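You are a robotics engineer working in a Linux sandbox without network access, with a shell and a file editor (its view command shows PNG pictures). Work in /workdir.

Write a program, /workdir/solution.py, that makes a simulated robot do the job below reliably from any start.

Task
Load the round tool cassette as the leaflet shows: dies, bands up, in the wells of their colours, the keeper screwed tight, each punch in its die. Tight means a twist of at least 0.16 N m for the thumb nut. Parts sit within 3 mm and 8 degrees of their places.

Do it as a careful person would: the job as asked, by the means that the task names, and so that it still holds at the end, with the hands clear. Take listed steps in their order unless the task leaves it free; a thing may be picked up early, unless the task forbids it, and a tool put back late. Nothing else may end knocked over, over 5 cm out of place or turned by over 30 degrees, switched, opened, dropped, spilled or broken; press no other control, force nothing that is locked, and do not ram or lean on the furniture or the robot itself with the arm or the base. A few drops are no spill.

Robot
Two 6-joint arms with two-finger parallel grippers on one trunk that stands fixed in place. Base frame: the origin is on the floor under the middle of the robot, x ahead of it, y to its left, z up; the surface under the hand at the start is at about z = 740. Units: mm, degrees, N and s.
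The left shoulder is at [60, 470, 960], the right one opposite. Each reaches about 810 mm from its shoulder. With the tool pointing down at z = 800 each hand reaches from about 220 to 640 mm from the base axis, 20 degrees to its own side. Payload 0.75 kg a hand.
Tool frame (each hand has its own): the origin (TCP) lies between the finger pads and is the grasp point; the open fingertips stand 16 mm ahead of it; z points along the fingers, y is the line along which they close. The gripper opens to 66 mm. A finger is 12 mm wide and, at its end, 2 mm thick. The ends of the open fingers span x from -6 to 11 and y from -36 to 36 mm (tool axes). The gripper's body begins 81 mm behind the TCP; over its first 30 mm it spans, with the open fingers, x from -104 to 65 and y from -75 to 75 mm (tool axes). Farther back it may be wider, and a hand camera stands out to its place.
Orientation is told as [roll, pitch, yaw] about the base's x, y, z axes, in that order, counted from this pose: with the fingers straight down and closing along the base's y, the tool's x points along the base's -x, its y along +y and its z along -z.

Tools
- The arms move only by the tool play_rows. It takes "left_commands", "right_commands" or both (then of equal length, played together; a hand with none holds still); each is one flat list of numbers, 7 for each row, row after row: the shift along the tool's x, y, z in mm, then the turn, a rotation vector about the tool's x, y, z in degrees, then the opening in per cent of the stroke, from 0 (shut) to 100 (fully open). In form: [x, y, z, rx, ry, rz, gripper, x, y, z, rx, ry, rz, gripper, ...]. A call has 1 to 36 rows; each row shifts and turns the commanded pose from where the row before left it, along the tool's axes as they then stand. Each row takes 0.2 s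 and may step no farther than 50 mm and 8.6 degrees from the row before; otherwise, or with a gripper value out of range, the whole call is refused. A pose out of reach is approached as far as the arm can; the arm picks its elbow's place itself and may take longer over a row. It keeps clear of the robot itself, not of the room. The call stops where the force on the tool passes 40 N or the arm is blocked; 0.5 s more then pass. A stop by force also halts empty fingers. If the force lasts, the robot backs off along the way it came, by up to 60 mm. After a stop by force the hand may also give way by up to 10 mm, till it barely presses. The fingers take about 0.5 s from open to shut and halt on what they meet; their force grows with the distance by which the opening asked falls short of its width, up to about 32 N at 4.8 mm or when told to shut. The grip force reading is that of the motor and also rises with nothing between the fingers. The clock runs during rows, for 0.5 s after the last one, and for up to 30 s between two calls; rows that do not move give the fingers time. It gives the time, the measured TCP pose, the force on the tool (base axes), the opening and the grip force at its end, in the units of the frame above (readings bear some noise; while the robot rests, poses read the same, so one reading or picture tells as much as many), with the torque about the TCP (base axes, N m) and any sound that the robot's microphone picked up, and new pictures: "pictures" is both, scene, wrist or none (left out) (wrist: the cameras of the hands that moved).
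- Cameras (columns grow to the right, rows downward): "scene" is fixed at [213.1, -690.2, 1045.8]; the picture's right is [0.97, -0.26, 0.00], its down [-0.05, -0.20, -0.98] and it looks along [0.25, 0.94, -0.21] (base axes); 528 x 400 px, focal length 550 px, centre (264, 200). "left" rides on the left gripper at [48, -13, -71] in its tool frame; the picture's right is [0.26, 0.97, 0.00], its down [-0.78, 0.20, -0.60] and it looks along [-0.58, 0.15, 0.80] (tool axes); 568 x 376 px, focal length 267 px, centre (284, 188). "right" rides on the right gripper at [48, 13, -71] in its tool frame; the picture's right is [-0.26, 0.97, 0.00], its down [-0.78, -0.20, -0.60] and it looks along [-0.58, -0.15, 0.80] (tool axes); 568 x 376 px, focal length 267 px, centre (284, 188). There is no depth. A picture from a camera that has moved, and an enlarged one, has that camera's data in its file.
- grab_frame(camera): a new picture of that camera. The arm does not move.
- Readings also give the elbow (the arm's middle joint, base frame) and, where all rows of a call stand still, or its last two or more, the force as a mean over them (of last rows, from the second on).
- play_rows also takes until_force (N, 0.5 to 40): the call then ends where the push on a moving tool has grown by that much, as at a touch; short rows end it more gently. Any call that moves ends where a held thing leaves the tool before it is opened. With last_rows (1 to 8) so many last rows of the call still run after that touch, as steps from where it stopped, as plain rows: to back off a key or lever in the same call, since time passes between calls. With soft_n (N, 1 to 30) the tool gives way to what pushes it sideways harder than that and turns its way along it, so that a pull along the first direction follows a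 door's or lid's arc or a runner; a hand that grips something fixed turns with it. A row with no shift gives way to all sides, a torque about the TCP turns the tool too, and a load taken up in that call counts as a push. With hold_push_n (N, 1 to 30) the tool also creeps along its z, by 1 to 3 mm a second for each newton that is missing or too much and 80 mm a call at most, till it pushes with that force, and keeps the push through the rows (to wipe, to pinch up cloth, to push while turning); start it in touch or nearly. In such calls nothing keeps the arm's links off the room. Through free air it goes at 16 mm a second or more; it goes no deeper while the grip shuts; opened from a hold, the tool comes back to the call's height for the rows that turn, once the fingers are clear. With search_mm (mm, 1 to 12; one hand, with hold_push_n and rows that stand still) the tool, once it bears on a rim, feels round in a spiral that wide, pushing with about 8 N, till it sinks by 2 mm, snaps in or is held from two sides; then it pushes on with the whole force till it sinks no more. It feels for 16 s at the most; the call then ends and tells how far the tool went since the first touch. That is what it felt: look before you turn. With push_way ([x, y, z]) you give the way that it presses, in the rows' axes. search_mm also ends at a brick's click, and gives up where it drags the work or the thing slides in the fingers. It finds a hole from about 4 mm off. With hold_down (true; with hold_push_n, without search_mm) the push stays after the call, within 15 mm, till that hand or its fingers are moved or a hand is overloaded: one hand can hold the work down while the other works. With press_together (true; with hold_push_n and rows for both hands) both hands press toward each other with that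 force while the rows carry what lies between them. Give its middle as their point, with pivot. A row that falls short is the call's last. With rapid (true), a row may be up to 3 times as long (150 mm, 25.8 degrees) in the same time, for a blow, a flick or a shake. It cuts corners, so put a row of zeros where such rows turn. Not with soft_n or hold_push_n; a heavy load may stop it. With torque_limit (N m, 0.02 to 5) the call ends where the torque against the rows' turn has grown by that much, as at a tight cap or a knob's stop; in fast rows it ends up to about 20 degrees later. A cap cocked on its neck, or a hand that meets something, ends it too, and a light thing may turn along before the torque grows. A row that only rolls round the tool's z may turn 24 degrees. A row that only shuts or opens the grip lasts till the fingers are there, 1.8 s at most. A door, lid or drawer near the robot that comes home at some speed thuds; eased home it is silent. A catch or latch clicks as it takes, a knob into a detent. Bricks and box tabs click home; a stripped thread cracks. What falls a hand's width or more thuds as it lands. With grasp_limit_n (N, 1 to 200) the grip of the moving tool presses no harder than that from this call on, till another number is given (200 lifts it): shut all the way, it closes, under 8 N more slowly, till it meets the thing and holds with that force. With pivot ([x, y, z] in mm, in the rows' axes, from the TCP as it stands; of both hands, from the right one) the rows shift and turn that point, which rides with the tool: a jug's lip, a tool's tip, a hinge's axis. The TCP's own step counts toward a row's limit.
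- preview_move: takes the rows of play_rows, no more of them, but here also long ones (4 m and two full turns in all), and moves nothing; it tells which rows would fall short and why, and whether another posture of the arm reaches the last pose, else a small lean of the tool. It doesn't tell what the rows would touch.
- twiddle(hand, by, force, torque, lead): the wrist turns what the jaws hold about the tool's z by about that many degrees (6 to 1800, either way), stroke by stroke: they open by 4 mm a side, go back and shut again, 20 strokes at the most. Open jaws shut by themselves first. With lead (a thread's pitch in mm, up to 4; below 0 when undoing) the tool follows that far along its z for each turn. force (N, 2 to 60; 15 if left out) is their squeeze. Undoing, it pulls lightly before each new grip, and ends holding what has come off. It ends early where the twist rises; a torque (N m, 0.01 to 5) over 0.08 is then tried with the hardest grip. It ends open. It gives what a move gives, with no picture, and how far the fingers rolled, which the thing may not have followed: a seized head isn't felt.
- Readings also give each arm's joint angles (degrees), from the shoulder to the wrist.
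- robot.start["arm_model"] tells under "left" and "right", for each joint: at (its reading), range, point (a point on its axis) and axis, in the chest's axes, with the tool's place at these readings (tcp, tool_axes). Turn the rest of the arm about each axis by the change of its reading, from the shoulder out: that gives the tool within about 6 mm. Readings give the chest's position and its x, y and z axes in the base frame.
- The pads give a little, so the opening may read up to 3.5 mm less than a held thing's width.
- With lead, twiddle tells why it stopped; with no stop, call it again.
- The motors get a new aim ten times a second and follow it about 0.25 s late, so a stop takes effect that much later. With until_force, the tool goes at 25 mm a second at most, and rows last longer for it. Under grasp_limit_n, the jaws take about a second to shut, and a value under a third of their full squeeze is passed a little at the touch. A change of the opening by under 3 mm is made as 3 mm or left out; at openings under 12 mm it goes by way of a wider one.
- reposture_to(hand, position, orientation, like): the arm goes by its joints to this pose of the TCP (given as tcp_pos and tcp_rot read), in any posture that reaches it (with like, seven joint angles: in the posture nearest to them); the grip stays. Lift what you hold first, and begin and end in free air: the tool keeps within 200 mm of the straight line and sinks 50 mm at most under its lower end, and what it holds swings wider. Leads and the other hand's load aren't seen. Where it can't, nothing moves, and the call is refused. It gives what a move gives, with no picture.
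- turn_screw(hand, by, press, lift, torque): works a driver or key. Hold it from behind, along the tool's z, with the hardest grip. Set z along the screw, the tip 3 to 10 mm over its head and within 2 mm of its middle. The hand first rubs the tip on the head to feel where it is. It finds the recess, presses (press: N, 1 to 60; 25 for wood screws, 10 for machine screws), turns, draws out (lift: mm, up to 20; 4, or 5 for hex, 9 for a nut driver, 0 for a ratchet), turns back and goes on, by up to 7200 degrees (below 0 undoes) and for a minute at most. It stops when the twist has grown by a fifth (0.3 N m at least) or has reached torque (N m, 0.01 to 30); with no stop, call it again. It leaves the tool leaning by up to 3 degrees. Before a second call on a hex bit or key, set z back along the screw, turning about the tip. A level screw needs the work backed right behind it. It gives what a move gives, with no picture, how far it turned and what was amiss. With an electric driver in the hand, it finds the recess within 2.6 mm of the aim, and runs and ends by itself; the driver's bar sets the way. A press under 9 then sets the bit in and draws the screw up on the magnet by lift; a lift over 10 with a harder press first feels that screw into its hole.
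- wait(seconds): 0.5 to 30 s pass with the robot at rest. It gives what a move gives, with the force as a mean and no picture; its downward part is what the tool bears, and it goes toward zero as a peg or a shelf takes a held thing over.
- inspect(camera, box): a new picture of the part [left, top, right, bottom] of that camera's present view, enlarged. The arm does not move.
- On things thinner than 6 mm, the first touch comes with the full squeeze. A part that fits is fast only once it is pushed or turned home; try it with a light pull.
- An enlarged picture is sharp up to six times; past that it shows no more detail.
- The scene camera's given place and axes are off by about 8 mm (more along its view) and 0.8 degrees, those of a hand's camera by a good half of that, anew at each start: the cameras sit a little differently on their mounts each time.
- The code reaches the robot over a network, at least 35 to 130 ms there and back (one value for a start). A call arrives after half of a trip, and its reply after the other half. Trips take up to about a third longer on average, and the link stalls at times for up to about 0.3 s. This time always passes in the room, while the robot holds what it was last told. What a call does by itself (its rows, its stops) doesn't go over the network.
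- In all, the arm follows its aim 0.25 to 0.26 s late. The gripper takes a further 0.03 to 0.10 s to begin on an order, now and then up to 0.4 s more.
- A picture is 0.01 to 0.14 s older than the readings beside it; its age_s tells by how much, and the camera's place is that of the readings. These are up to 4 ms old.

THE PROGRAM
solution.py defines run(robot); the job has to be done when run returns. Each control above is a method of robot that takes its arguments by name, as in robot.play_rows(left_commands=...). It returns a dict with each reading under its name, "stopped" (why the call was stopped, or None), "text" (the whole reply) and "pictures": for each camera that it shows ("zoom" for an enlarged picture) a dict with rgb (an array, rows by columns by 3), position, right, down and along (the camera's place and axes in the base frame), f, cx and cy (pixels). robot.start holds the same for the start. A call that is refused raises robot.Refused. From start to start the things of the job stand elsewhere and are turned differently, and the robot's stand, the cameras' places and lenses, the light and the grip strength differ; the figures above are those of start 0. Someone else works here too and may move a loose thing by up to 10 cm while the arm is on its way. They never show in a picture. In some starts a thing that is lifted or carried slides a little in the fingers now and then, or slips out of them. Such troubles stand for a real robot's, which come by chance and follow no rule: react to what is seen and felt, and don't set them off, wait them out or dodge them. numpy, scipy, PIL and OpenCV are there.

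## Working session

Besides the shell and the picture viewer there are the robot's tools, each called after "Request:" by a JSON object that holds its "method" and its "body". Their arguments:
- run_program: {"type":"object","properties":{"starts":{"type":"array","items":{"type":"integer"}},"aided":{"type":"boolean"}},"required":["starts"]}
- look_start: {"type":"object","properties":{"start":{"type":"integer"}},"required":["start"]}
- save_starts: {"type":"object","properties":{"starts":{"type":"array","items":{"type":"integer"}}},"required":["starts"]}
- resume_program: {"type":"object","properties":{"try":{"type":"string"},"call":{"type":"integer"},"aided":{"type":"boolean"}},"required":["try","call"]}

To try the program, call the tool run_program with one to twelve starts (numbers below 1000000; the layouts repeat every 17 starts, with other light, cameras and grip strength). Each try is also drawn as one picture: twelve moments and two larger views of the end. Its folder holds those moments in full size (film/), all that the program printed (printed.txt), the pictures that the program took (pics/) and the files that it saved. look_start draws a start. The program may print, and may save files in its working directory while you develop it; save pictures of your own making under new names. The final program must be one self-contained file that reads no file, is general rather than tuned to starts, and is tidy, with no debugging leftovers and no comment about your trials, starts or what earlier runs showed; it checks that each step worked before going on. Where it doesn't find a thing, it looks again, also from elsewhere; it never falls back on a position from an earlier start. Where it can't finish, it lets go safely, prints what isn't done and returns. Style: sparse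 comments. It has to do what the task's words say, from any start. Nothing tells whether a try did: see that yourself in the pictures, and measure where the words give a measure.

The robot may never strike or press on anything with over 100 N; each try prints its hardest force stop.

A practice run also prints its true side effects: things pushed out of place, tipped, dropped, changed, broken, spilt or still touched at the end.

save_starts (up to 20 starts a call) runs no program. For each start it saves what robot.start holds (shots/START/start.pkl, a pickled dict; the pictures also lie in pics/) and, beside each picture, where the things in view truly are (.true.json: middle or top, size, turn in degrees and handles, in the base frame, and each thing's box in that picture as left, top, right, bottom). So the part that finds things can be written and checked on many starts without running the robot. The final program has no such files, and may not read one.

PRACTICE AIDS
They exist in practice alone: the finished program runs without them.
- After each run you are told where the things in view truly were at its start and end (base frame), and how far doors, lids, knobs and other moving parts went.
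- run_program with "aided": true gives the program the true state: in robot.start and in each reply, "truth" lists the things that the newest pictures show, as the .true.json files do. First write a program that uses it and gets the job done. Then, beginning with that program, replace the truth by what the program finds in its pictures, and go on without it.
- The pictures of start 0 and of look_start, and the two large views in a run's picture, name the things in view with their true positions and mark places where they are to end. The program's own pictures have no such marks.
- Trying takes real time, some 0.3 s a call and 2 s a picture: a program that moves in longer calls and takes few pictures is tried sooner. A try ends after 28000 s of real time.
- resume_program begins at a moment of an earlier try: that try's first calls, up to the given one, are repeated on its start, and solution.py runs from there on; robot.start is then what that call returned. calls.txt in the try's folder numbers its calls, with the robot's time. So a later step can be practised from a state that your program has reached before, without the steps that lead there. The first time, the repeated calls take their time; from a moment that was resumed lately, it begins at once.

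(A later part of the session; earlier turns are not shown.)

View /workdir/tmp/g0.png

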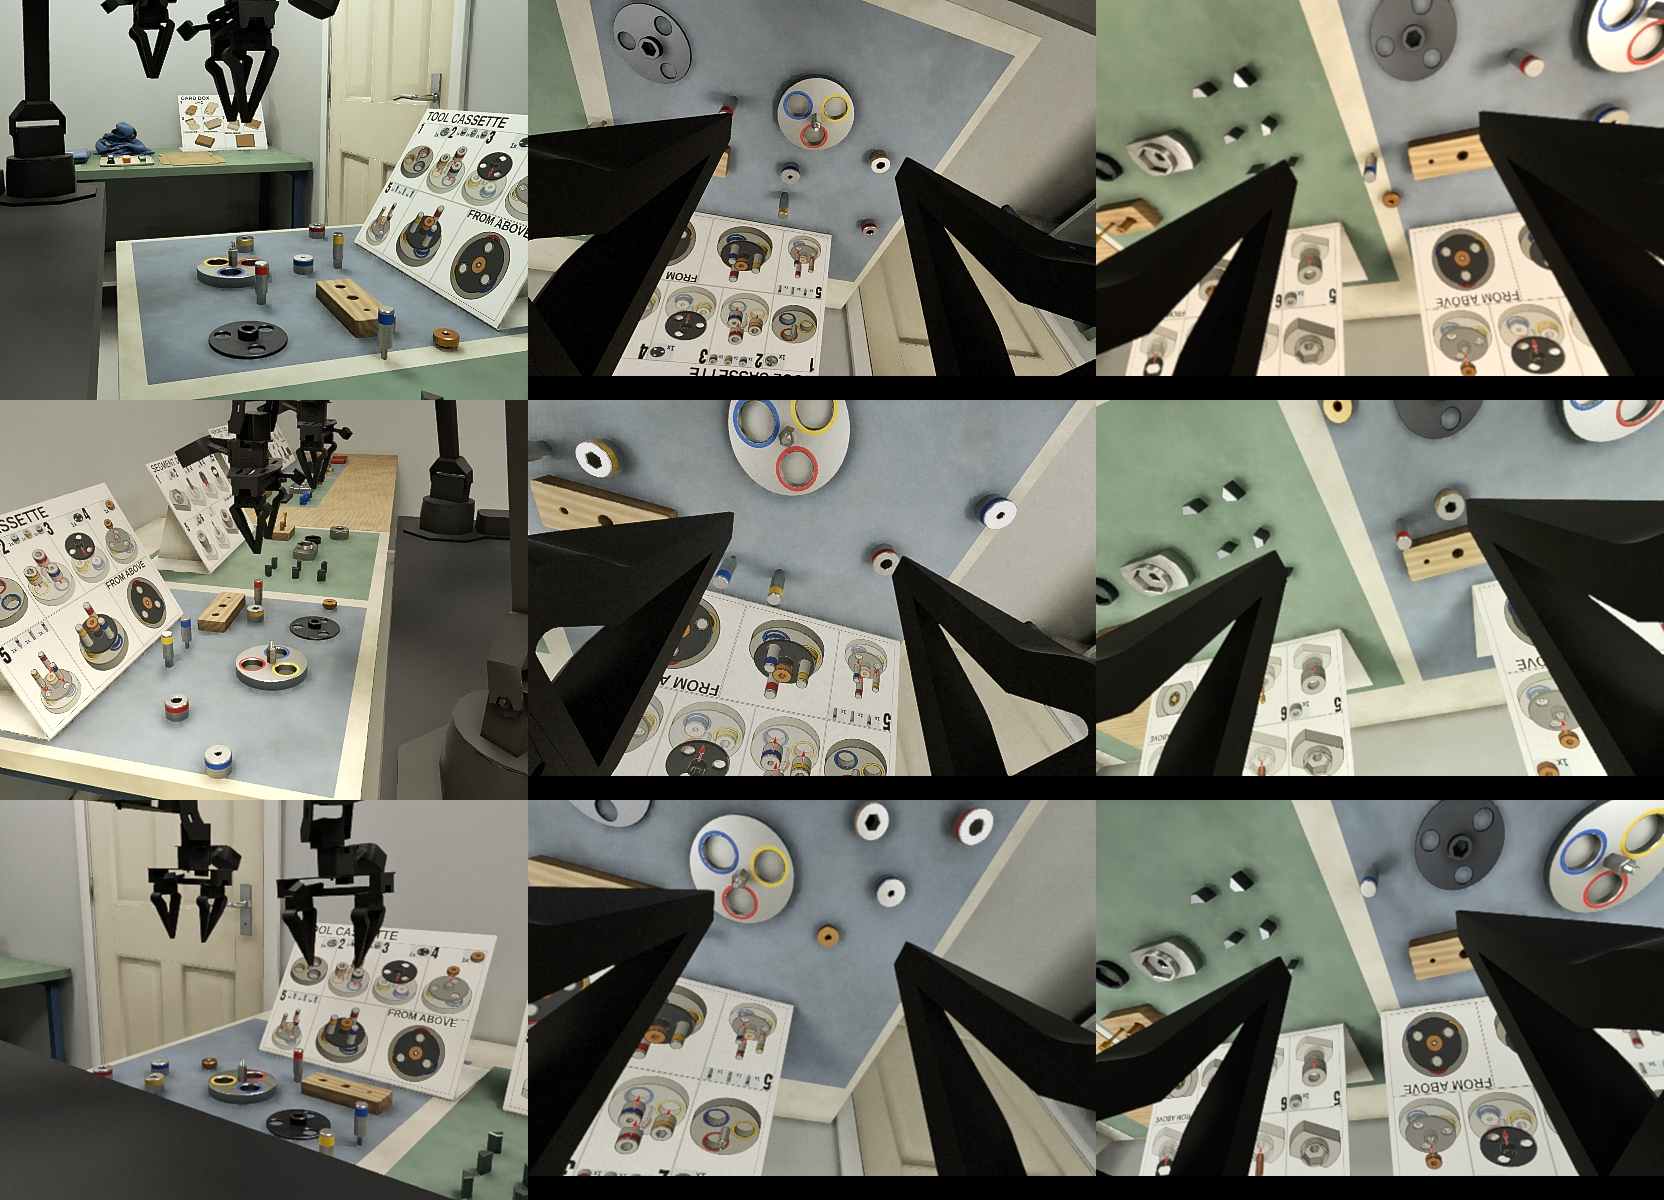

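View /workdir/tmp/g3.png

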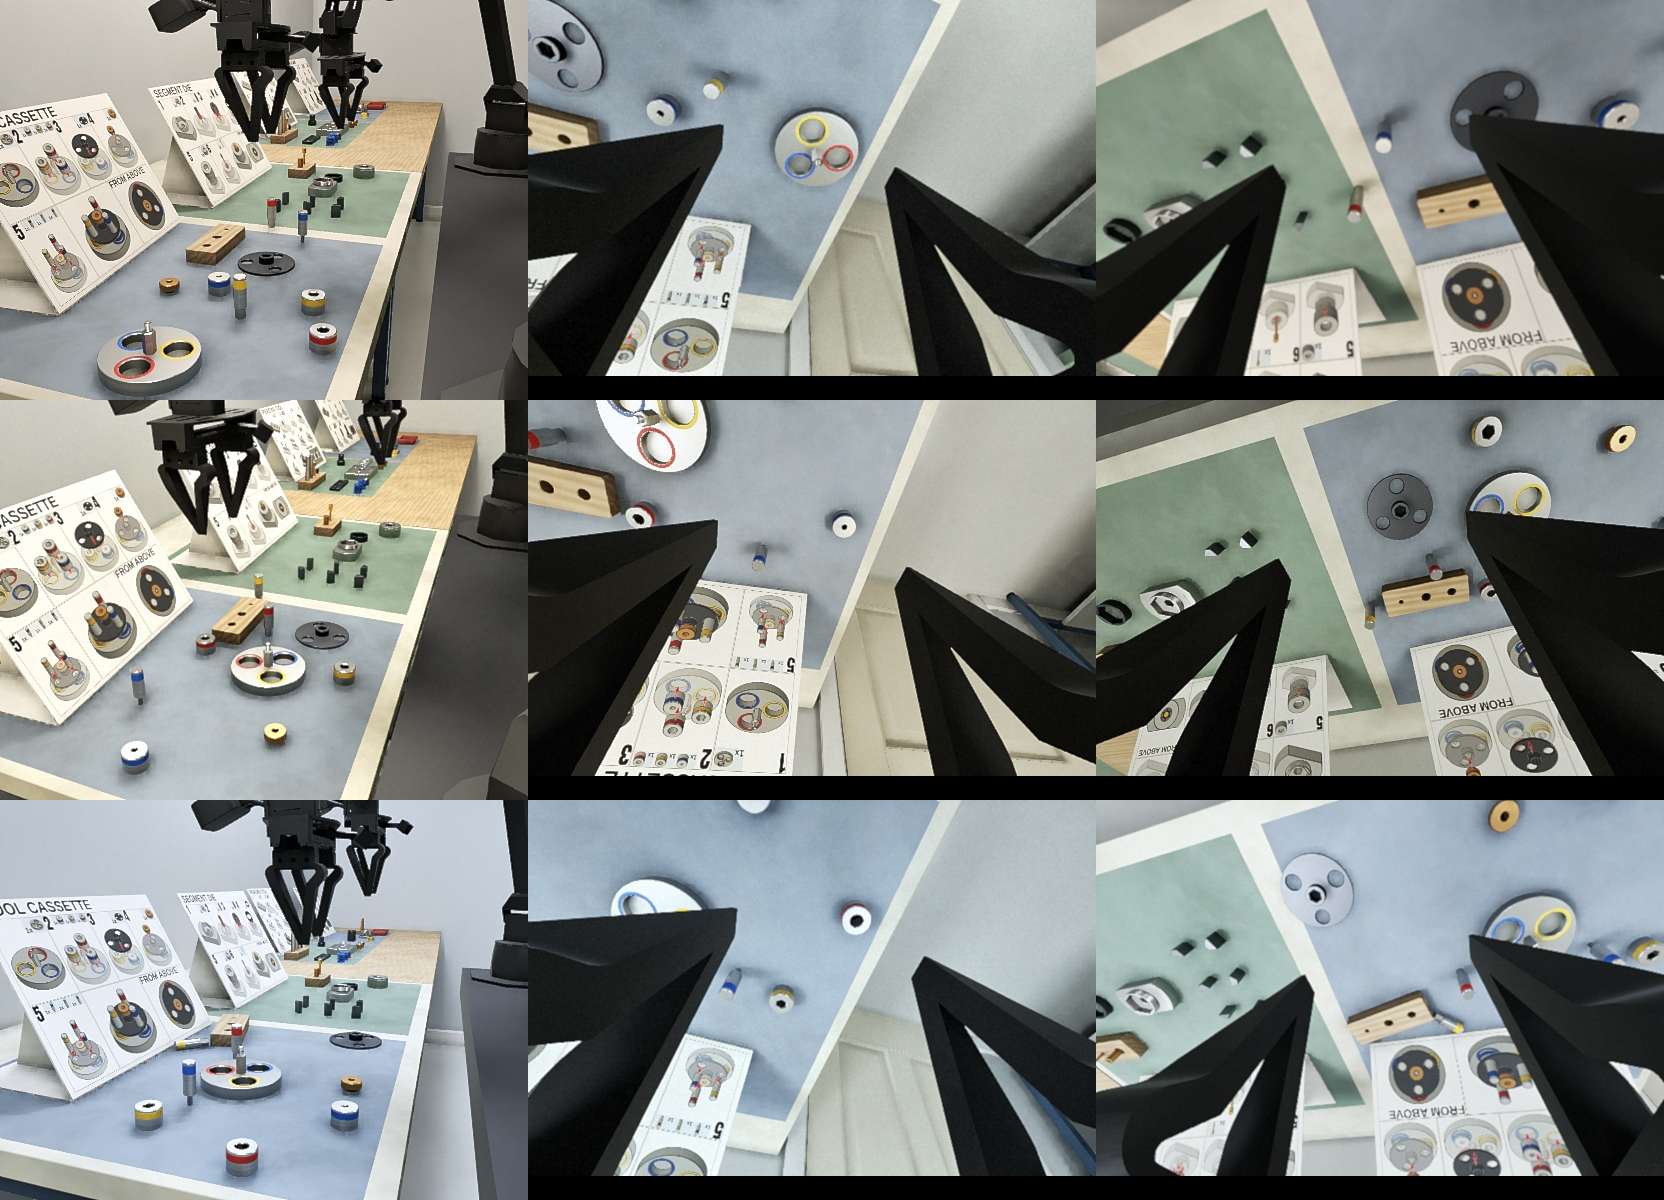

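View /workdir/tmp/g12.png

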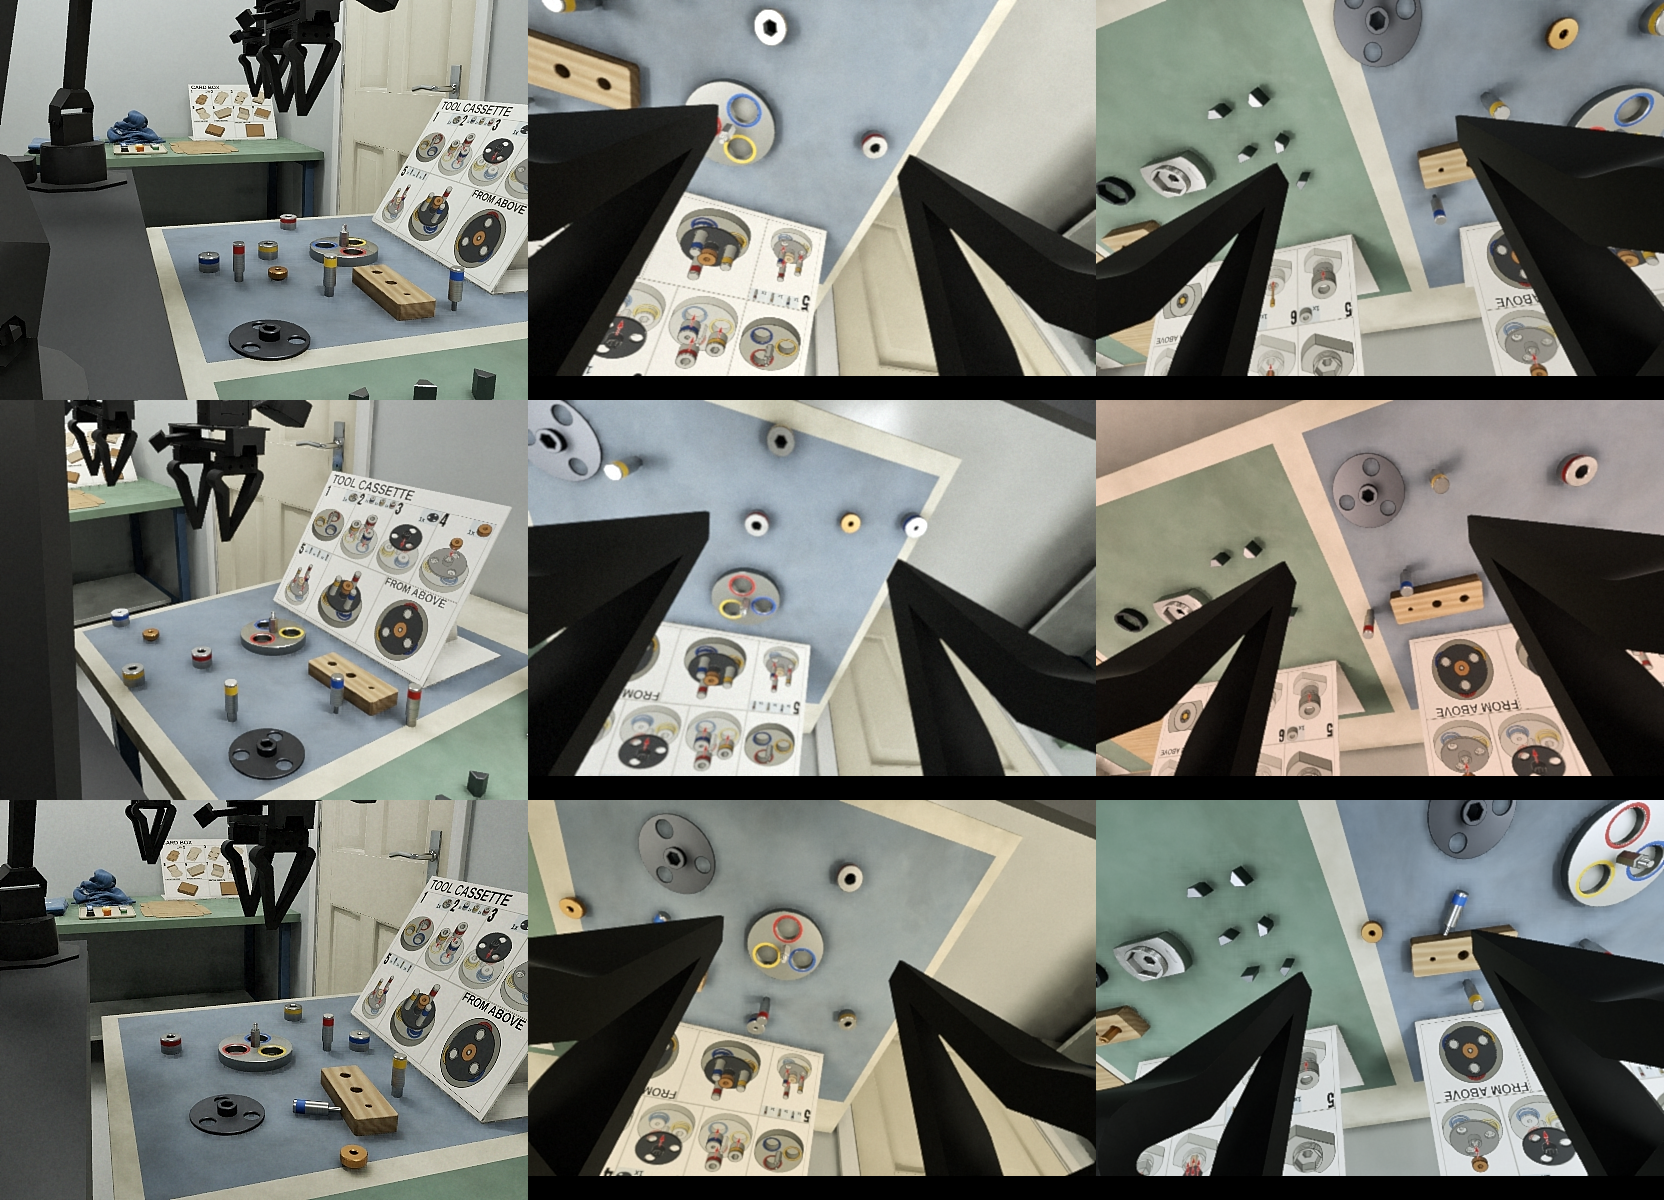

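```bash
cd /workdir; cat > solution.py <<'EOF'
import numpy as np
from PIL import Image
def run(robot):
    print(robot.start.keys())
    print(robot.start.get('truth'))
    boxes = {'leaf1':[265,25,385,115],'leaf2':[380,30,500,130],'leaf3':[255,110,400,215],'leaf4':[370,120,480,220],
             'base':[200,265,290,330],'keeper':[240,300,340,375],'p1':[270,240,330,300],'p2':[305,315,385,380],'d':[130,255,230,320],'stand':[295,265,405,330]}
    for k,b in boxes.items():
        r = robot.inspect(camera='scene', box=b)
        p = r['pictures']['zoom']
        print(k, {a:(v if a!='rgb' else v.shape) for a,v in p.items()})
        Image.fromarray(p['rgb']).save(f'z_{k}.png')
    print(r['text'])
    print(r.keys())
EOF
```

```text
(no output)
```

Request:
{"method": "run_program", "body": {"starts": [2], "aided": true}}

```text
start 2: the program ran to its end; ended at 3 s after 10 calls; force stops 0; side effects: none; picture: runs/002_start2/film.png
truly, at the start (base frame, mm): cassette base middle [433.0, 126.0, 769.0], turned -88.0 degrees; red upsetting die middle [314.0, 355.0, 753.0], turned -156.0 degrees; red upsetting punch middle [528.0, 73.0, 771.0], turned 80.0 degrees; yellow hexagon die middle [341.0, 249.0, 753.0], turned -160.0 degrees; yellow hexagon punch middle [280.0, -133.0, 771.0], turned -111.0 degrees; blue piercing die middle [402.0, 301.0, 753.0], turned 161.0 degrees; blue piercing punch middle [380.0, -129.0, 771.0], turned -80.0 degrees; keeper disc middle [379.0, -26.0, 748.0], turned -86.0 degrees; thumb nut middle [482.0, 249.0, 748.0], turned 150.0 degrees; punch stand middle [510.0, -35.0, 752.0], turned -90.0 degrees; carbide segment middle [345.0, -287.0, 754.0], turned 110.0 degrees; carbide segment middle [410.0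, -287.0, 754.0], turned -110.0 degrees; carbide segment middle [475.0, -287.0, 754.0], turned 40.0 degrees; carbide segment middle [345.0, -345.0, 754.0], turned -10.0 degrees; carbide segment middle [410.0, -345.0, 754.0], turned 10.0 degrees; leaflet middle [710.0, 21.0, 873.0], turned -92.0 degrees
truly, at the end (base frame, mm): cassette base middle [433.0, 126.0, 769.0], turned -88.0 degrees; red upsetting die middle [314.0, 355.0, 753.0], turned -156.0 degrees; red upsetting punch middle [528.0, 73.0, 771.0], turned 80.0 degrees; yellow hexagon die middle [341.0, 249.0, 753.0], turned -160.0 degrees; yellow hexagon punch middle [280.0, -133.0, 771.0], turned -111.0 degrees; blue piercing die middle [402.0, 301.0, 753.0], turned 161.0 degrees; blue piercing punch middle [380.0, -129.0, 771.0], turned -80.0 degrees; keeper disc middle [379.0, -26.0, 748.0], turned -86.0 degrees; thumb nut middle [482.0, 249.0, 748.0], turned 150.0 degrees; punch stand middle [510.0, -35.0, 752.0], turned -90.0 degrees; carbide segment middle [345.0, -287.0, 754.0], turned 110.0 degrees; carbide segment middle [410.0, -287.0, 754.0], turned -110.0 degrees; carbide segment middle [475.0, -287.0, 754.0], turned 40.0 degrees; carbide segment middle [345.0, -345.0, 754.0], turned -10.0 degrees; carbide segment middle [410.0, -345.0, 754.0], turned 10.0 degrees; leaflet middle [710.0, 21.0, 873.0], turned -92.0 degrees
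tion': array([-269.8, -440. , 1111.9]), 'right': array([ 0.6074, -0.7944,  0.    ]), 'down': array([-0.1892, -0.1446, -0.9712]), 'along': array([ 0.7715,  0.59  , -0.2381]), 'f': 2198.0, 'cx': -440.0, 'cy': 680.0, 'age_s': 0.116, 'rgb': (400, 528, 3)}
leaf3 {'position': array([-269.8, -440. , 1111.9]), 'right': array([ 0.6074, -0.7944,  0.    ]), 'down': array([-0.1892, -0.1446, -0.9712]), 'along': array([ 0.7715,  0.59  , -0.2381]), 'f': 2000.9, 'cx': 32.8, 'cy': 336.6, 'age_s': 0.128, 'rgb': (400, 528, 3)}
leaf4 {'position': array([-269.8, -440. , 1111.9]), 'right': array([ 0.6074, -0.7944,  0.    ]), 'down': array([-0.1892, -0.1446, -0.9712]), 'along': array([ 0.7715,  0.59  , -0.2381]), 'f': 2198.0, 'cx': -380.0, 'cy': 320.0, 'age_s': 0.111, 'rgb': (400, 528, 3)}
base {'position': array([-269.8, -440. , 1111.9]), 'right': array([ 0.6074, -0.7944,  0.    ]), 'down': array([-0.1892, -0.1446, -0.9712]), 'along': array([ 0.7715,  0.59  , -0.2381]), 'f': 3223.7, 'cx': 375.5, 'cy': -372.0, 'age_s': 0.113, 'rgb': (400, 528, 3)}
keeper {'position': array([-269.8, -440. , 1111.9]), 'right': array([ 0.6074, -0.7944,  0.    ]), 'down': array([-0.1892, -0.1446, -0.9712]), 'along': array([ 0.7715,  0.59  , -0.2381]), 'f': 2901.3, 'cx': 126.7, 'cy': -526.0, 'age_s': 0.126, 'rgb': (400, 528, 3)}
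p1 {'position': array([-269.8, -440. , 1111.9]), 'right': array([ 0.6074, -0.7944,  0.    ]), 'down': array([-0.1892, -0.1446, -0.9712]), 'along': array([ 0.7715,  0.59  , -0.2381]), 'f': 3663.3, 'cx': 24.0, 'cy': -266.7, 'age_s': 0.115, 'rgb': (400, 528, 3)}
p2 {'position': array([-269.8, -440. , 1111.9]), 'right': array([ 0.6074, -0.7944,  0.    ]), 'down': array([-0.1892, -0.1446, -0.9712]), 'along': array([ 0.7715,  0.59  , -0.2381]), 'f': 3381.5, 'cx': -234.5, 'cy': -707.7, 'age_s': 0.107, 'rgb': (400, 528, 3)}
d {'position': array([-269.8, -440. , 1111.9]), 'right': array([ 0.6074, -0.7944,  0.    ]), 'down': array([-0.1892, -0.1446, -0.9712]), 'along': array([ 0.7715,  0.59  , -0.2381]), 'f': 2901.3, 'cx': 707.5, 'cy': -262.0, 'age_s': 0.106, 'rgb': (400, 528, 3)}
stand {'position': array([-269.8, -440. , 1111.9]), 'right': array([ 0.6074, -0.7944,  0.    ]), 'down': array([-0.1892, -0.1446, -0.9712]), 'along': array([ 0.7715,  0.59  , -0.2381]), 'f': 2637.6, 'cx': -148.8, 'cy': -268.0, 'age_s': 0.105, 'rgb': (400, 528, 3)}
4.80 times; it has an f, cx and cy of its own
dict_keys(['stopped', 'text', '4.80 times; it has an f, cx and cy of its own', 'truth', 'pictures'])
```

```bash
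cd /workdir; ls -R runs/002_start2 | head -50; cat runs/002_start2/calls.txt; head -c 1500 runs/002_start2/printed.txt; cat > mont.py <<'EOF'
import sys, numpy as np
from PIL import Image, ImageDraw
def mont(files, out, cols=3, scale=1.0, label=True):
    ims=[Image.open(f).convert('RGB') for f in files]
    if scale!=1: ims=[i.resize((int(i.width*scale),int(i.height*scale)),Image.LANCZOS) for i in ims]
    w=max(i.width for i in ims); h=max(i.height for i in ims)
    rows=(len(ims)+cols-1)//cols
    M=Image.new('RGB',(w*min(cols,len(ims)),h*rows))
    for k,i in enumerate(ims):
        if label: ImageDraw.Draw(i).text((3,3),files[k].split('/')[-1],fill=(255,0,255))
        M.paste(i,((k%cols)*w,(k//cols)*h))
    M.save(out)
if __name__=='__main__':
    mont(sys.argv[4:],sys.argv[1],int(sys.argv[2]),float(sys.argv[3]))
EOF
python3 mont.py tmp/m.png 2 1.3 runs/002_start2/z_leaf*.png; python3 mont.py tmp/m2.png 3 1 runs/002_start2/z_{base,keeper,p1,p2,d,stand}.png
```

```text
runs/002_start2:
calls.txt
film
film.png
pics
printed.txt
solution.py
z_base.png
z_d.png
z_keeper.png
z_leaf1.png
z_leaf2.png
z_leaf3.png
z_leaf4.png
z_p1.png
z_p2.png
z_stand.png

runs/002_start2/film:
00_0s.png
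01_0s.png
02_0s.png
03_0s.png
04_0s.png
05_0s.png
06_3s.png
07_3s.png
08_3s.png
09_3s.png
10_3s.png
11_3s.png

runs/002_start2/pics:
000_left.json
000_left.png
000_right.json
000_right.png
000_scene.json
000_scene.png
001_zoom.json
001_zoom.png
002_zoom.json
002_zoom.png
003_zoom.json
003_zoom.png
004_zoom.json
004_zoom.png
005_zoom.json
005_zoom.png
006_zoom.json
1 0.1 s inspect
2 0.4 s inspect
3 0.6 s inspect
4 0.9 s inspect
5 1.2 s inspect
6 1.4 s inspect
7 1.7 s inspect
8 2.0 s inspect
9 2.3 s inspect
10 2.6 s inspect
dict_keys(['stopped', 'text', 'clock', 'left_tcp_pos', 'left_tcp_rot', 'left_force', 'left_torque', 'left_finger_gap', 'left_finger_force', 'left_joint angles', 'left_elbow', 'right_tcp_pos', 'right_tcp_rot', 'right_force', 'right_torque', 'right_finger_gap', 'right_finger_force', 'right_joint angles', 'right_elbow', 'chest position', 'chest axes', 'truth', 'pictures', 'arm_model'])
[{'name': 'cassette base', 'centre': [433.0, 126.0, 769.0], 'size': [120.0, 120.0, 58.0], 'yaw': -88.0, 'tilt': 0, 'foot_top_z': [740.0, 798.0]}, {'name': 'red upsetting die', 'centre': [314.0, 355.0, 753.0], 'size': [34.0, 34.0, 26.0], 'yaw': -156.0, 'tilt': 0, 'foot_top_z': [740.0, 766.0]}, {'name': 'red upsetting punch', 'centre': [528.0, 73.0, 771.0], 'size': [18.0, 18.0, 62.0], 'yaw': 80.0, 'tilt': 0, 'foot_top_z': [740.0, 802.0]}, {'name': 'yellow hexagon die', 'centre': [341.0, 249.0, 753.0], 'size': [34.0, 34.0, 26.0], 'yaw': -160.0, 'tilt': 0, 'foot_top_z': [740.0, 766.0]}, {'name': 'yellow hexagon punch', 'centre': [280.0, -133.0, 771.0], 'size': [18.0, 18.0, 62.0], 'yaw': -111.0, 'tilt': 0, 'foot_top_z': [740.0, 802.0]}, {'name': 'blue piercing die', 'centre': [402.0, 301.0, 753.0], 'size': [34.0, 34.0, 26.0], 'yaw': 161.0, 'tilt': 0, 'foot_top_z': [740.0, 766.0]},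 {'name': 'blue piercing punch', 'centre': [380.0, -129.0, 771.0], 'size': [18.0, 18.0, 62.0], 'yaw': -80.0, 'tilt': 0, 'foot_top_z': [740.0, 802.0]}, {'name': 'keeper disc', 'centre': [379.0, -26.0, 748.0], 'size': [98.0, 98.
```

View /workdir/tmp/m.png

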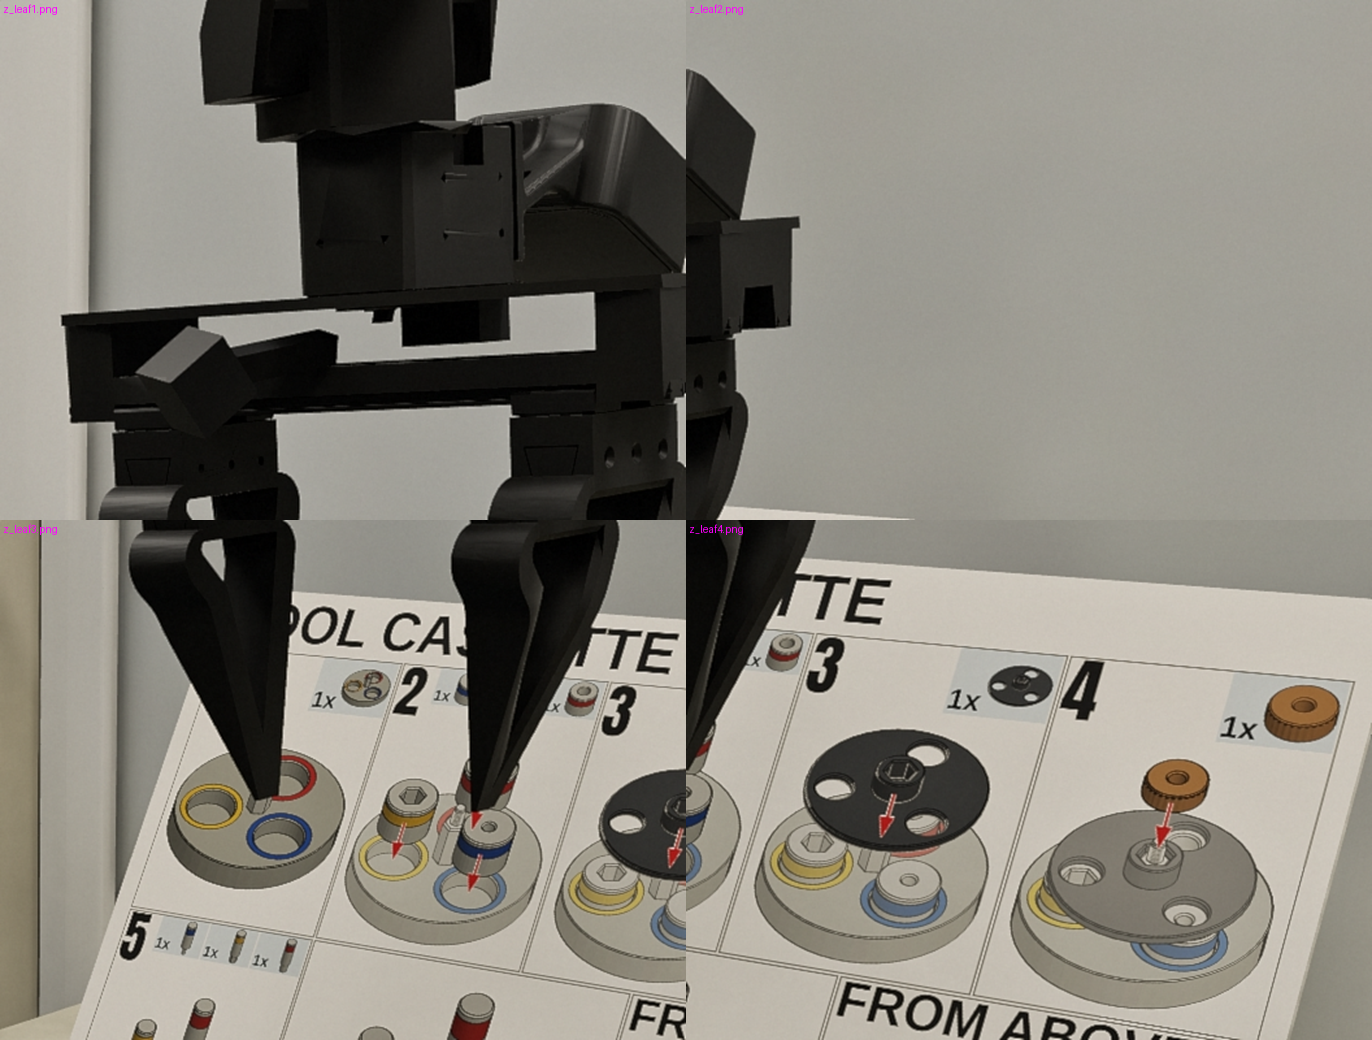

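View /workdir/tmp/m2.png

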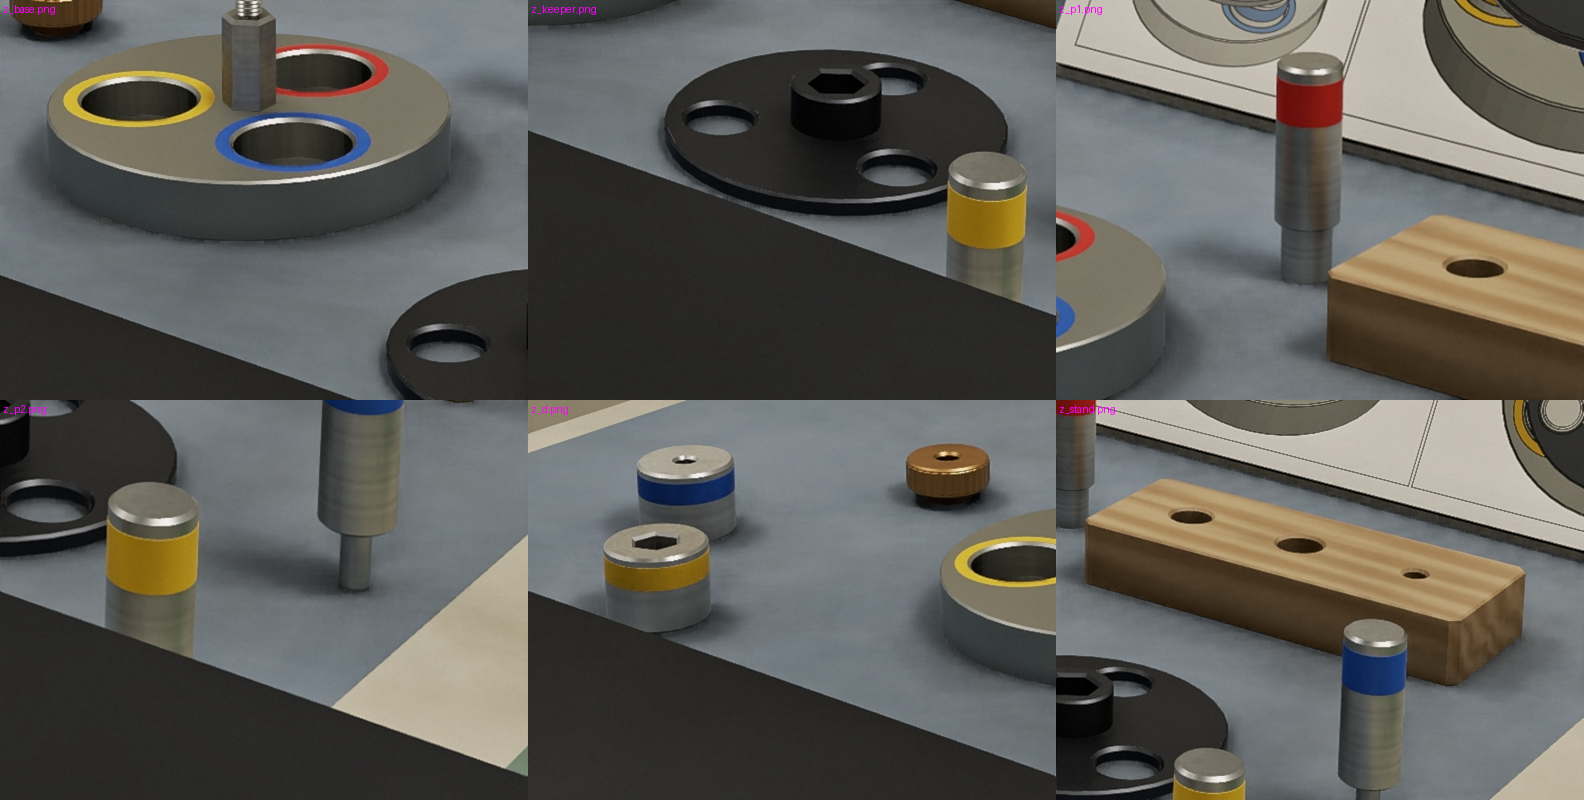

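```bash
cd /workdir; cat > t1.py <<'EOF'
import pickle, json, numpy as np
from scipy.optimize import least_squares
from scipy.spatial.transform import Rotation as Ro
np.set_printoptions(precision=1,suppress=True)
for i in range(17):
    s=pickle.load(open(f'shots/{i}/start.pkl','rb'))
    for c in ['left','right','scene']:
        p=s['pictures'][c]; H,W=p['rgb'].shape[:2]
        T=[t for t in json.load(open(f'shots/{i}/pics/000_{c}.true.json'))['things'] if 'box' in t and t['box'][0]>0 and t['box'][1]>0 and t['box'][2]<W and t['box'][3]<H and t['tilt']==0 and ('die' in t['name'] or 'nut' in t['name'] or 'segm' in t['name'] or 'ing punch' in t['name'] or 'on punch' in t['name'])]
        if len(T)<3: continue
        X=np.array([t['centre'] for t in T]); U=np.array([[(t['box'][0]+t['box'][2])/2,(t['box'][1]+t['box'][3])/2] for t in T])
        R=np.array([p['right'],p['down'],p['along']]).T
        def pr(v):
            Y=(X-p['position']-v[3:])@(Ro.from_rotvec(np.radians(v[:3])).as_matrix()@R)
            return p['f']*Y[:,:2]/Y[:,2:]+[p['cx'],p['cy']]
        r=least_squares(lambda v:np.r_[(pr(v)-U).ravel(),v[3:]/10],np.zeros(6),loss='soft_l1')
        print(i,c,len(T),'err px',(pr(np.zeros(6))-U).mean(0),'rot',r.x[:3],'t',r.x[3:],'rms',np.round(np.sqrt(np.mean(r.fun**2)),1))
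EOF
python3 t1.py
```

```text
0 left 6 err px [-0.  13.6] rot [-0.8 -3.5  1.6] t [-4.8  2.3 -3.1] rms 0.8
0 right 10 err px [-4.2  9.7] rot [-2.1 -1.6  1. ] t [ 0.2  0.1 -8.2] rms 1.9
0 scene 7 err px [-3.5 -4.4] rot [ 0.6  0.1 -0.1] t [-5.6 -1.2  0.6] rms 0.3
1 left 5 err px [-5.9 -4.2] rot [-2.1  1.3  1.6] t [ 3.5 -0.4  4.6] rms 0.7
1 right 7 err px [1.9 2.3] rot [ 0.5 -1.7 -2.7] t [ 1.6  3.8 -3.4] rms 1.1
1 scene 12 err px [ 5.5 -7. ] rot [-0.9 -0.1 -0.4] t [-4.7  6.1  0.9] rms 0.5
2 left 4 err px [-0.4  5.7] rot [ 0.3 -1.2  1.7] t [ 2.5  0.2 -4.9] rms 0.4
2 right 6 err px [-9.5 12. ] rot [-3.2 -2.2 -1.1] t [-1.7  9.6  1.3] rms 1.0
2 scene 10 err px [ 9. -6.] rot [ 0.1 -1.5 -0.5] t [-0.2 -2.9 -8.4] rms 2.2
3 right 6 err px [-16.3  -1.7] rot [-2.   2.1 -4.7] t [16.3  7.2 -5.5] rms 1.4
3 scene 13 err px [-1.1 -1.3] rot [ 0.1 -0.3  0.3] t [-3.5 -4.7  1.6] rms 0.4
4 left 3 err px [ 2.1 -5.5] rot [ 0.6  1.1 -1.3] t [ 3.  1. -5.] rms 0.6
4 right 8 err px [ 10.5 -19.2] rot [2.  3.5 1.2] t [ 2.2  0.1 -0.7] rms 1.0
4 scene 12 err px [ 0.7 -2.1] rot [ 0.3 -0.4 -0.3] t [0.1 0.7 6.9] rms 0.6
5 left 3 err px [-4.5 -8.1] rot [-1.9 -0.4  1.9] t [ -3.3  -3.8 -15.1] rms 0.8
5 right 6 err px [-11.9  -1.4] rot [-2.2  1.   0.5] t [-3.6  0.3  1.7] rms 1.1
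5 scene 10 err px [0.7 2.4] rot [ 0.1  0.7 -0.1] t [  7.5 -10.9  -4.3] rms 0.6
6 right 5 err px [ 0.2 13.2] rot [-3.   0.4  3.7] t [ 4.9  3.1 -3.6] rms 1.2
6 scene 13 err px [9.3 3.1] rot [ 0.1 -0.1 -0.6] t [-19.3  16.8   6.6] rms 0.6
7 left 4 err px [-0.5 -3.8] rot [-0.5  1.2  1.8] t [-3.7 -2.4  6.2] rms 3.0
7 right 5 err px [-5.9 12.1] rot [-2.   2.7  2.5] t [14.  -3.5  3.4] rms 0.9
7 scene 13 err px [-1.9  0.1] rot [ 0.1 -0.8 -0.1] t [-1.   4.1 -0.9] rms 0.3
8 left 4 err px [-5.5 -3. ] rot [ 0.2  0.5 -1.7] t [  1.   -1.7 -10.5] rms 0.6
8 right 7 err px [ 2.8 -1.3] rot [ 2.3  4.3 -4.6] t [37.9  5.5 11. ] rms 1.2
8 scene 7 err px [-0.5 -3.3] rot [ 0.7 -0.4  0.1] t [-1.   0.4 -8.1] rms 0.3
9 left 6 err px [ 6.6 -8.8] rot [0.1 0.4 1.3] t [ -7.4   0.5 -11.2] rms 0.7
9 right 3 err px [  6.8 -16.9] rot [1.7 3.4 0.7] t [-0.9  2.   4. ] rms 0.3
9 scene 7 err px [ 5.8 10.4] rot [-0.5  0.7 -0.6] t [ 1.9 -4.7 -4.4] rms 0.3
10 left 6 err px [-12.8 -14.2] rot [-1.4  2.9 -4.4] t [5.2 6.  6.9] rms 0.4
10 right 6 err px [1.4 9.6] rot [-0.9 -1.7 -1.6] t [4.9 9.7 0.1] rms 1.1
10 scene 13 err px [2.  0.3] rot [ 0.2 -0.2 -0.3] t [-0.7 -2.6 -0.1] rms 0.4
11 left 5 err px [  1.8 -10.1] rot [-0.5  3.5  0.6] t [11.3  0.4 -5.5] rms 1.4
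11 right 7 err px [  8.  -12.9] rot [ 3.   1.5 -1.3] t [-3.3  2.5  8.1] rms 0.5
11 scene 12 err px [-2.3  0.5] rot [0.1 0.1 0.3] t [ 1.1 -7.7 -0.4] rms 0.3
12 right 8 err px [ 1.6 -3.9] rot [ 0.6  1.6 -1.3] t [7.9 3.4 2.2] rms 0.7
12 scene 7 err px [0.1 4.6] rot [-0.  -0.1  0.4] t [ 3.9 -6.8 -6.3] rms 0.3
13 left 5 err px [27.2  4.6] rot [4.4 0.1 1.8] t [ 1.1  2.1 -9.5] rms 0.3
13 right 7 err px [-13.5  -7.8] rot [-1.2  2.9 -1.7] t [ 6.4 -2.2 -0.5] rms 0.8
13 scene 8 err px [-7.  -1.7] rot [0.4 0.7 0.5] t [ 7.5  7.9 -2.8] rms 0.4
14 left 5 err px [ 2.1 -5.3] rot [-0.6  0.8  1.1] t [-3.4  0.9  0.3] rms 0.4
14 right 9 err px [ 4.5 -4.2] rot [2.8 2.9 0.7] t [ 10.7 -12.2  13.7] rms 1.1
14 scene 6 err px [-5.7 -4.3] rot [ 0.3 -0.3  0.7] t [-0.1 -1.8  0.8] rms 0.3
15 left 5 err px [ -8.1 -15.2] rot [-1.6  2.2 -0. ] t [-0.3 -1.9 -5.1] rms 1.4
15 right 10 err px [-10.4  24.3] rot [-4.3 -2.7 -0. ] t [11.1  7.7 -3. ] rms 0.9
15 scene 13 err px [-4.1 -8.4] rot [-0.4 -0.7  0.5] t [-2.8 -9.3  2.9] rms 0.6
16 left 5 err px [-9.1  8.6] rot [-0.7 -3.2 -0.2] t [-6.7 -5.1 -5.1] rms 2.0
16 right 7 err px [-16.2 -11.2] rot [-1.7  3.8 -1.8] t [ 7.8 -3.2 -3. ] rms 0.9
16 scene 8 err px [-1.2  3.1] rot [0.  0.5 0.1] t [ 2.2  2.5 -3.4] rms 1.4
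```

Request:
{"method": "look_start", "body": {"start": 13}}

```text
clock: 0.0
left_tcp_pos: [280.8, 73.3, 1070.8]
left_tcp_rot: [0.6, 0.3, -0.3]
left_force: [0.7, -1.0, 0.7]
left_torque: [-0.01, -0.01, 0.02]
left_finger_gap: 66.1
left_finger_force: 0.0
left_joint angles: [60.9, 20.5, 0.0, 59.9, 0.0, 100.3, 60.6]
left_elbow: [137.9, 330.0, 1219.9]
right_tcp_pos: [322.1, -146.9, 1043.4]
right_tcp_rot: [-0.5, 0.4, 0.1]
right_force: [0.1, 0.3, -0.4]
right_torque: [-0.05, 0.04, 0.02]
right_finger_gap: 66.1
right_finger_force: 0.0
right_joint angles: [50.9, 11.5, 0.0, 78.3, 0.0, 90.9, 50.8]
right_elbow: [135.1, -378.0, 1241.9]
chest position: [0.1, -0.0, 960.1]
chest axes: [[1.0, 0.0, 0.0], [0.0, 1.0, 0.0], [0.0, 0.0, 1.0]]
pictures: runs/003_start13/pics/000_scene.png, runs/003_start13/pics/000_right.png, runs/003_start13/pics/000_left.png
```

```bash
cd /workdir; cat > solution.py <<'EOF'
import numpy as np, pickle, time
from PIL import Image
from scipy.spatial.transform import Rotation as Ro
np.set_printoptions(precision=1,suppress=True,linewidth=200)
R0=np.diag([-1.,1,-1])
def rpy(a): return Ro.from_euler('xyz',a,degrees=True).as_matrix()@R0
def rv(R): return Ro.from_matrix(R).as_rotvec(degrees=True)
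def rot(v): return Ro.from_rotvec(v,degrees=True).as_matrix()
class Arm:
    def __init__(s,robot,side):
        s.r=robot;s.side=side;s.last=robot.start;s.p=s.pos();s.R=s.rot();s.g=100
    def pos(s): return np.array(s.last[s.side+'_tcp_pos'])
    def rot(s): return rpy(s.last[s.side+'_tcp_rot'])
    def go(s,p,R=None,g=None,step=30,hold=0,quiet=False,**kw):
        R=s.R if R is None else R; p=np.array(p,float)
        if g is not None: s.g=g
        w=rv(s.R.T@R); n=int(max(1,np.ceil(np.linalg.norm(p-s.p)/step),np.ceil(np.linalg.norm(w)/7)))
        rows=[];Rc=s.R
        for k in range(n):
            rows+=list(Rc.T@(p-s.p)/n)+list(w/n)+[s.g]; Rc=Rc@rot(w/n)
        rows+=[0,0,0,0,0,0,s.g]*hold
        s.last=s.r.play_rows(**{s.side+'_commands':[float(x) for x in rows]},**kw)
        s.p=p;s.R=R
        print(s.last['clock'],'cmd',p,'err',s.pos()-p,'roterr',rv(s.rot()@R.T),'F',s.last[s.side+'_force'],'T',s.last[s.side+'_torque'],s.last[s.side+'_finger_gap'],s.last['stopped'])
def run(robot):
    T={t['name']:t for t in robot.start['truth']}
    L=Arm(robot,'left'); P=[]
    def shot(box=None,cam='left'):
        r=robot.inspect(camera=cam,box=box) if box else robot.grab_frame(camera=cam)
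        p=list(r['pictures'].values())[0]; P.append(p); return p
    def zoom(X,half,p0,cam='left'):
        Y=np.array([p0['right'],p0['down'],p0['along']])@(np.array(X)-p0['position']); u=p0['f']*Y[:2]/Y[2]+[p0['cx'],p0['cy']]
        h=half*p0['f']/Y[2]
        return shot([max(0,u[0]-h*1.5),max(0,u[1]-h),min(568,u[0]+1.5*h),min(376,u[1]+h)],cam)
    b=np.array(T['cassette base']['centre'])
    L.go([b[0],b[1],900],R0)
    print(L.last['text'])
    for k in range(3): L.go(L.p)
    for ax in range(3):
        for sg,n in ((1,8),(-1,12),(1,4)):
            for k in range(n): L.go(L.p+sg*1.5*np.eye(3)[ax])
    for ax in range(3):
        for sg,n in ((1,4),(-1,8),(1,4)):
            for k in range(n): L.go(L.p,rot(sg*1.0*np.eye(3)[ax])@L.R)
    L.go([b[0]-15,b[1],850],R0)
    p=shot(); zoom(b,75,p)
    L.go([b[0]+40,b[1],850],rpy([0,25,0]))
    p=shot(); zoom(b,75,p)
    L.go([b[0]-60,b[1],830],rpy([0,-25,0]))
    p=shot(); zoom(b,65,p)
    L.go([b[0],b[1],900],R0,g=50); shot()
    L.go([b[0],b[1],900],R0,g=0,hold=3); shot()
    print(L.last['text'])
    pickle.dump(P,open('P.pkl','wb'))
EOF
```

```text
(no output)
```

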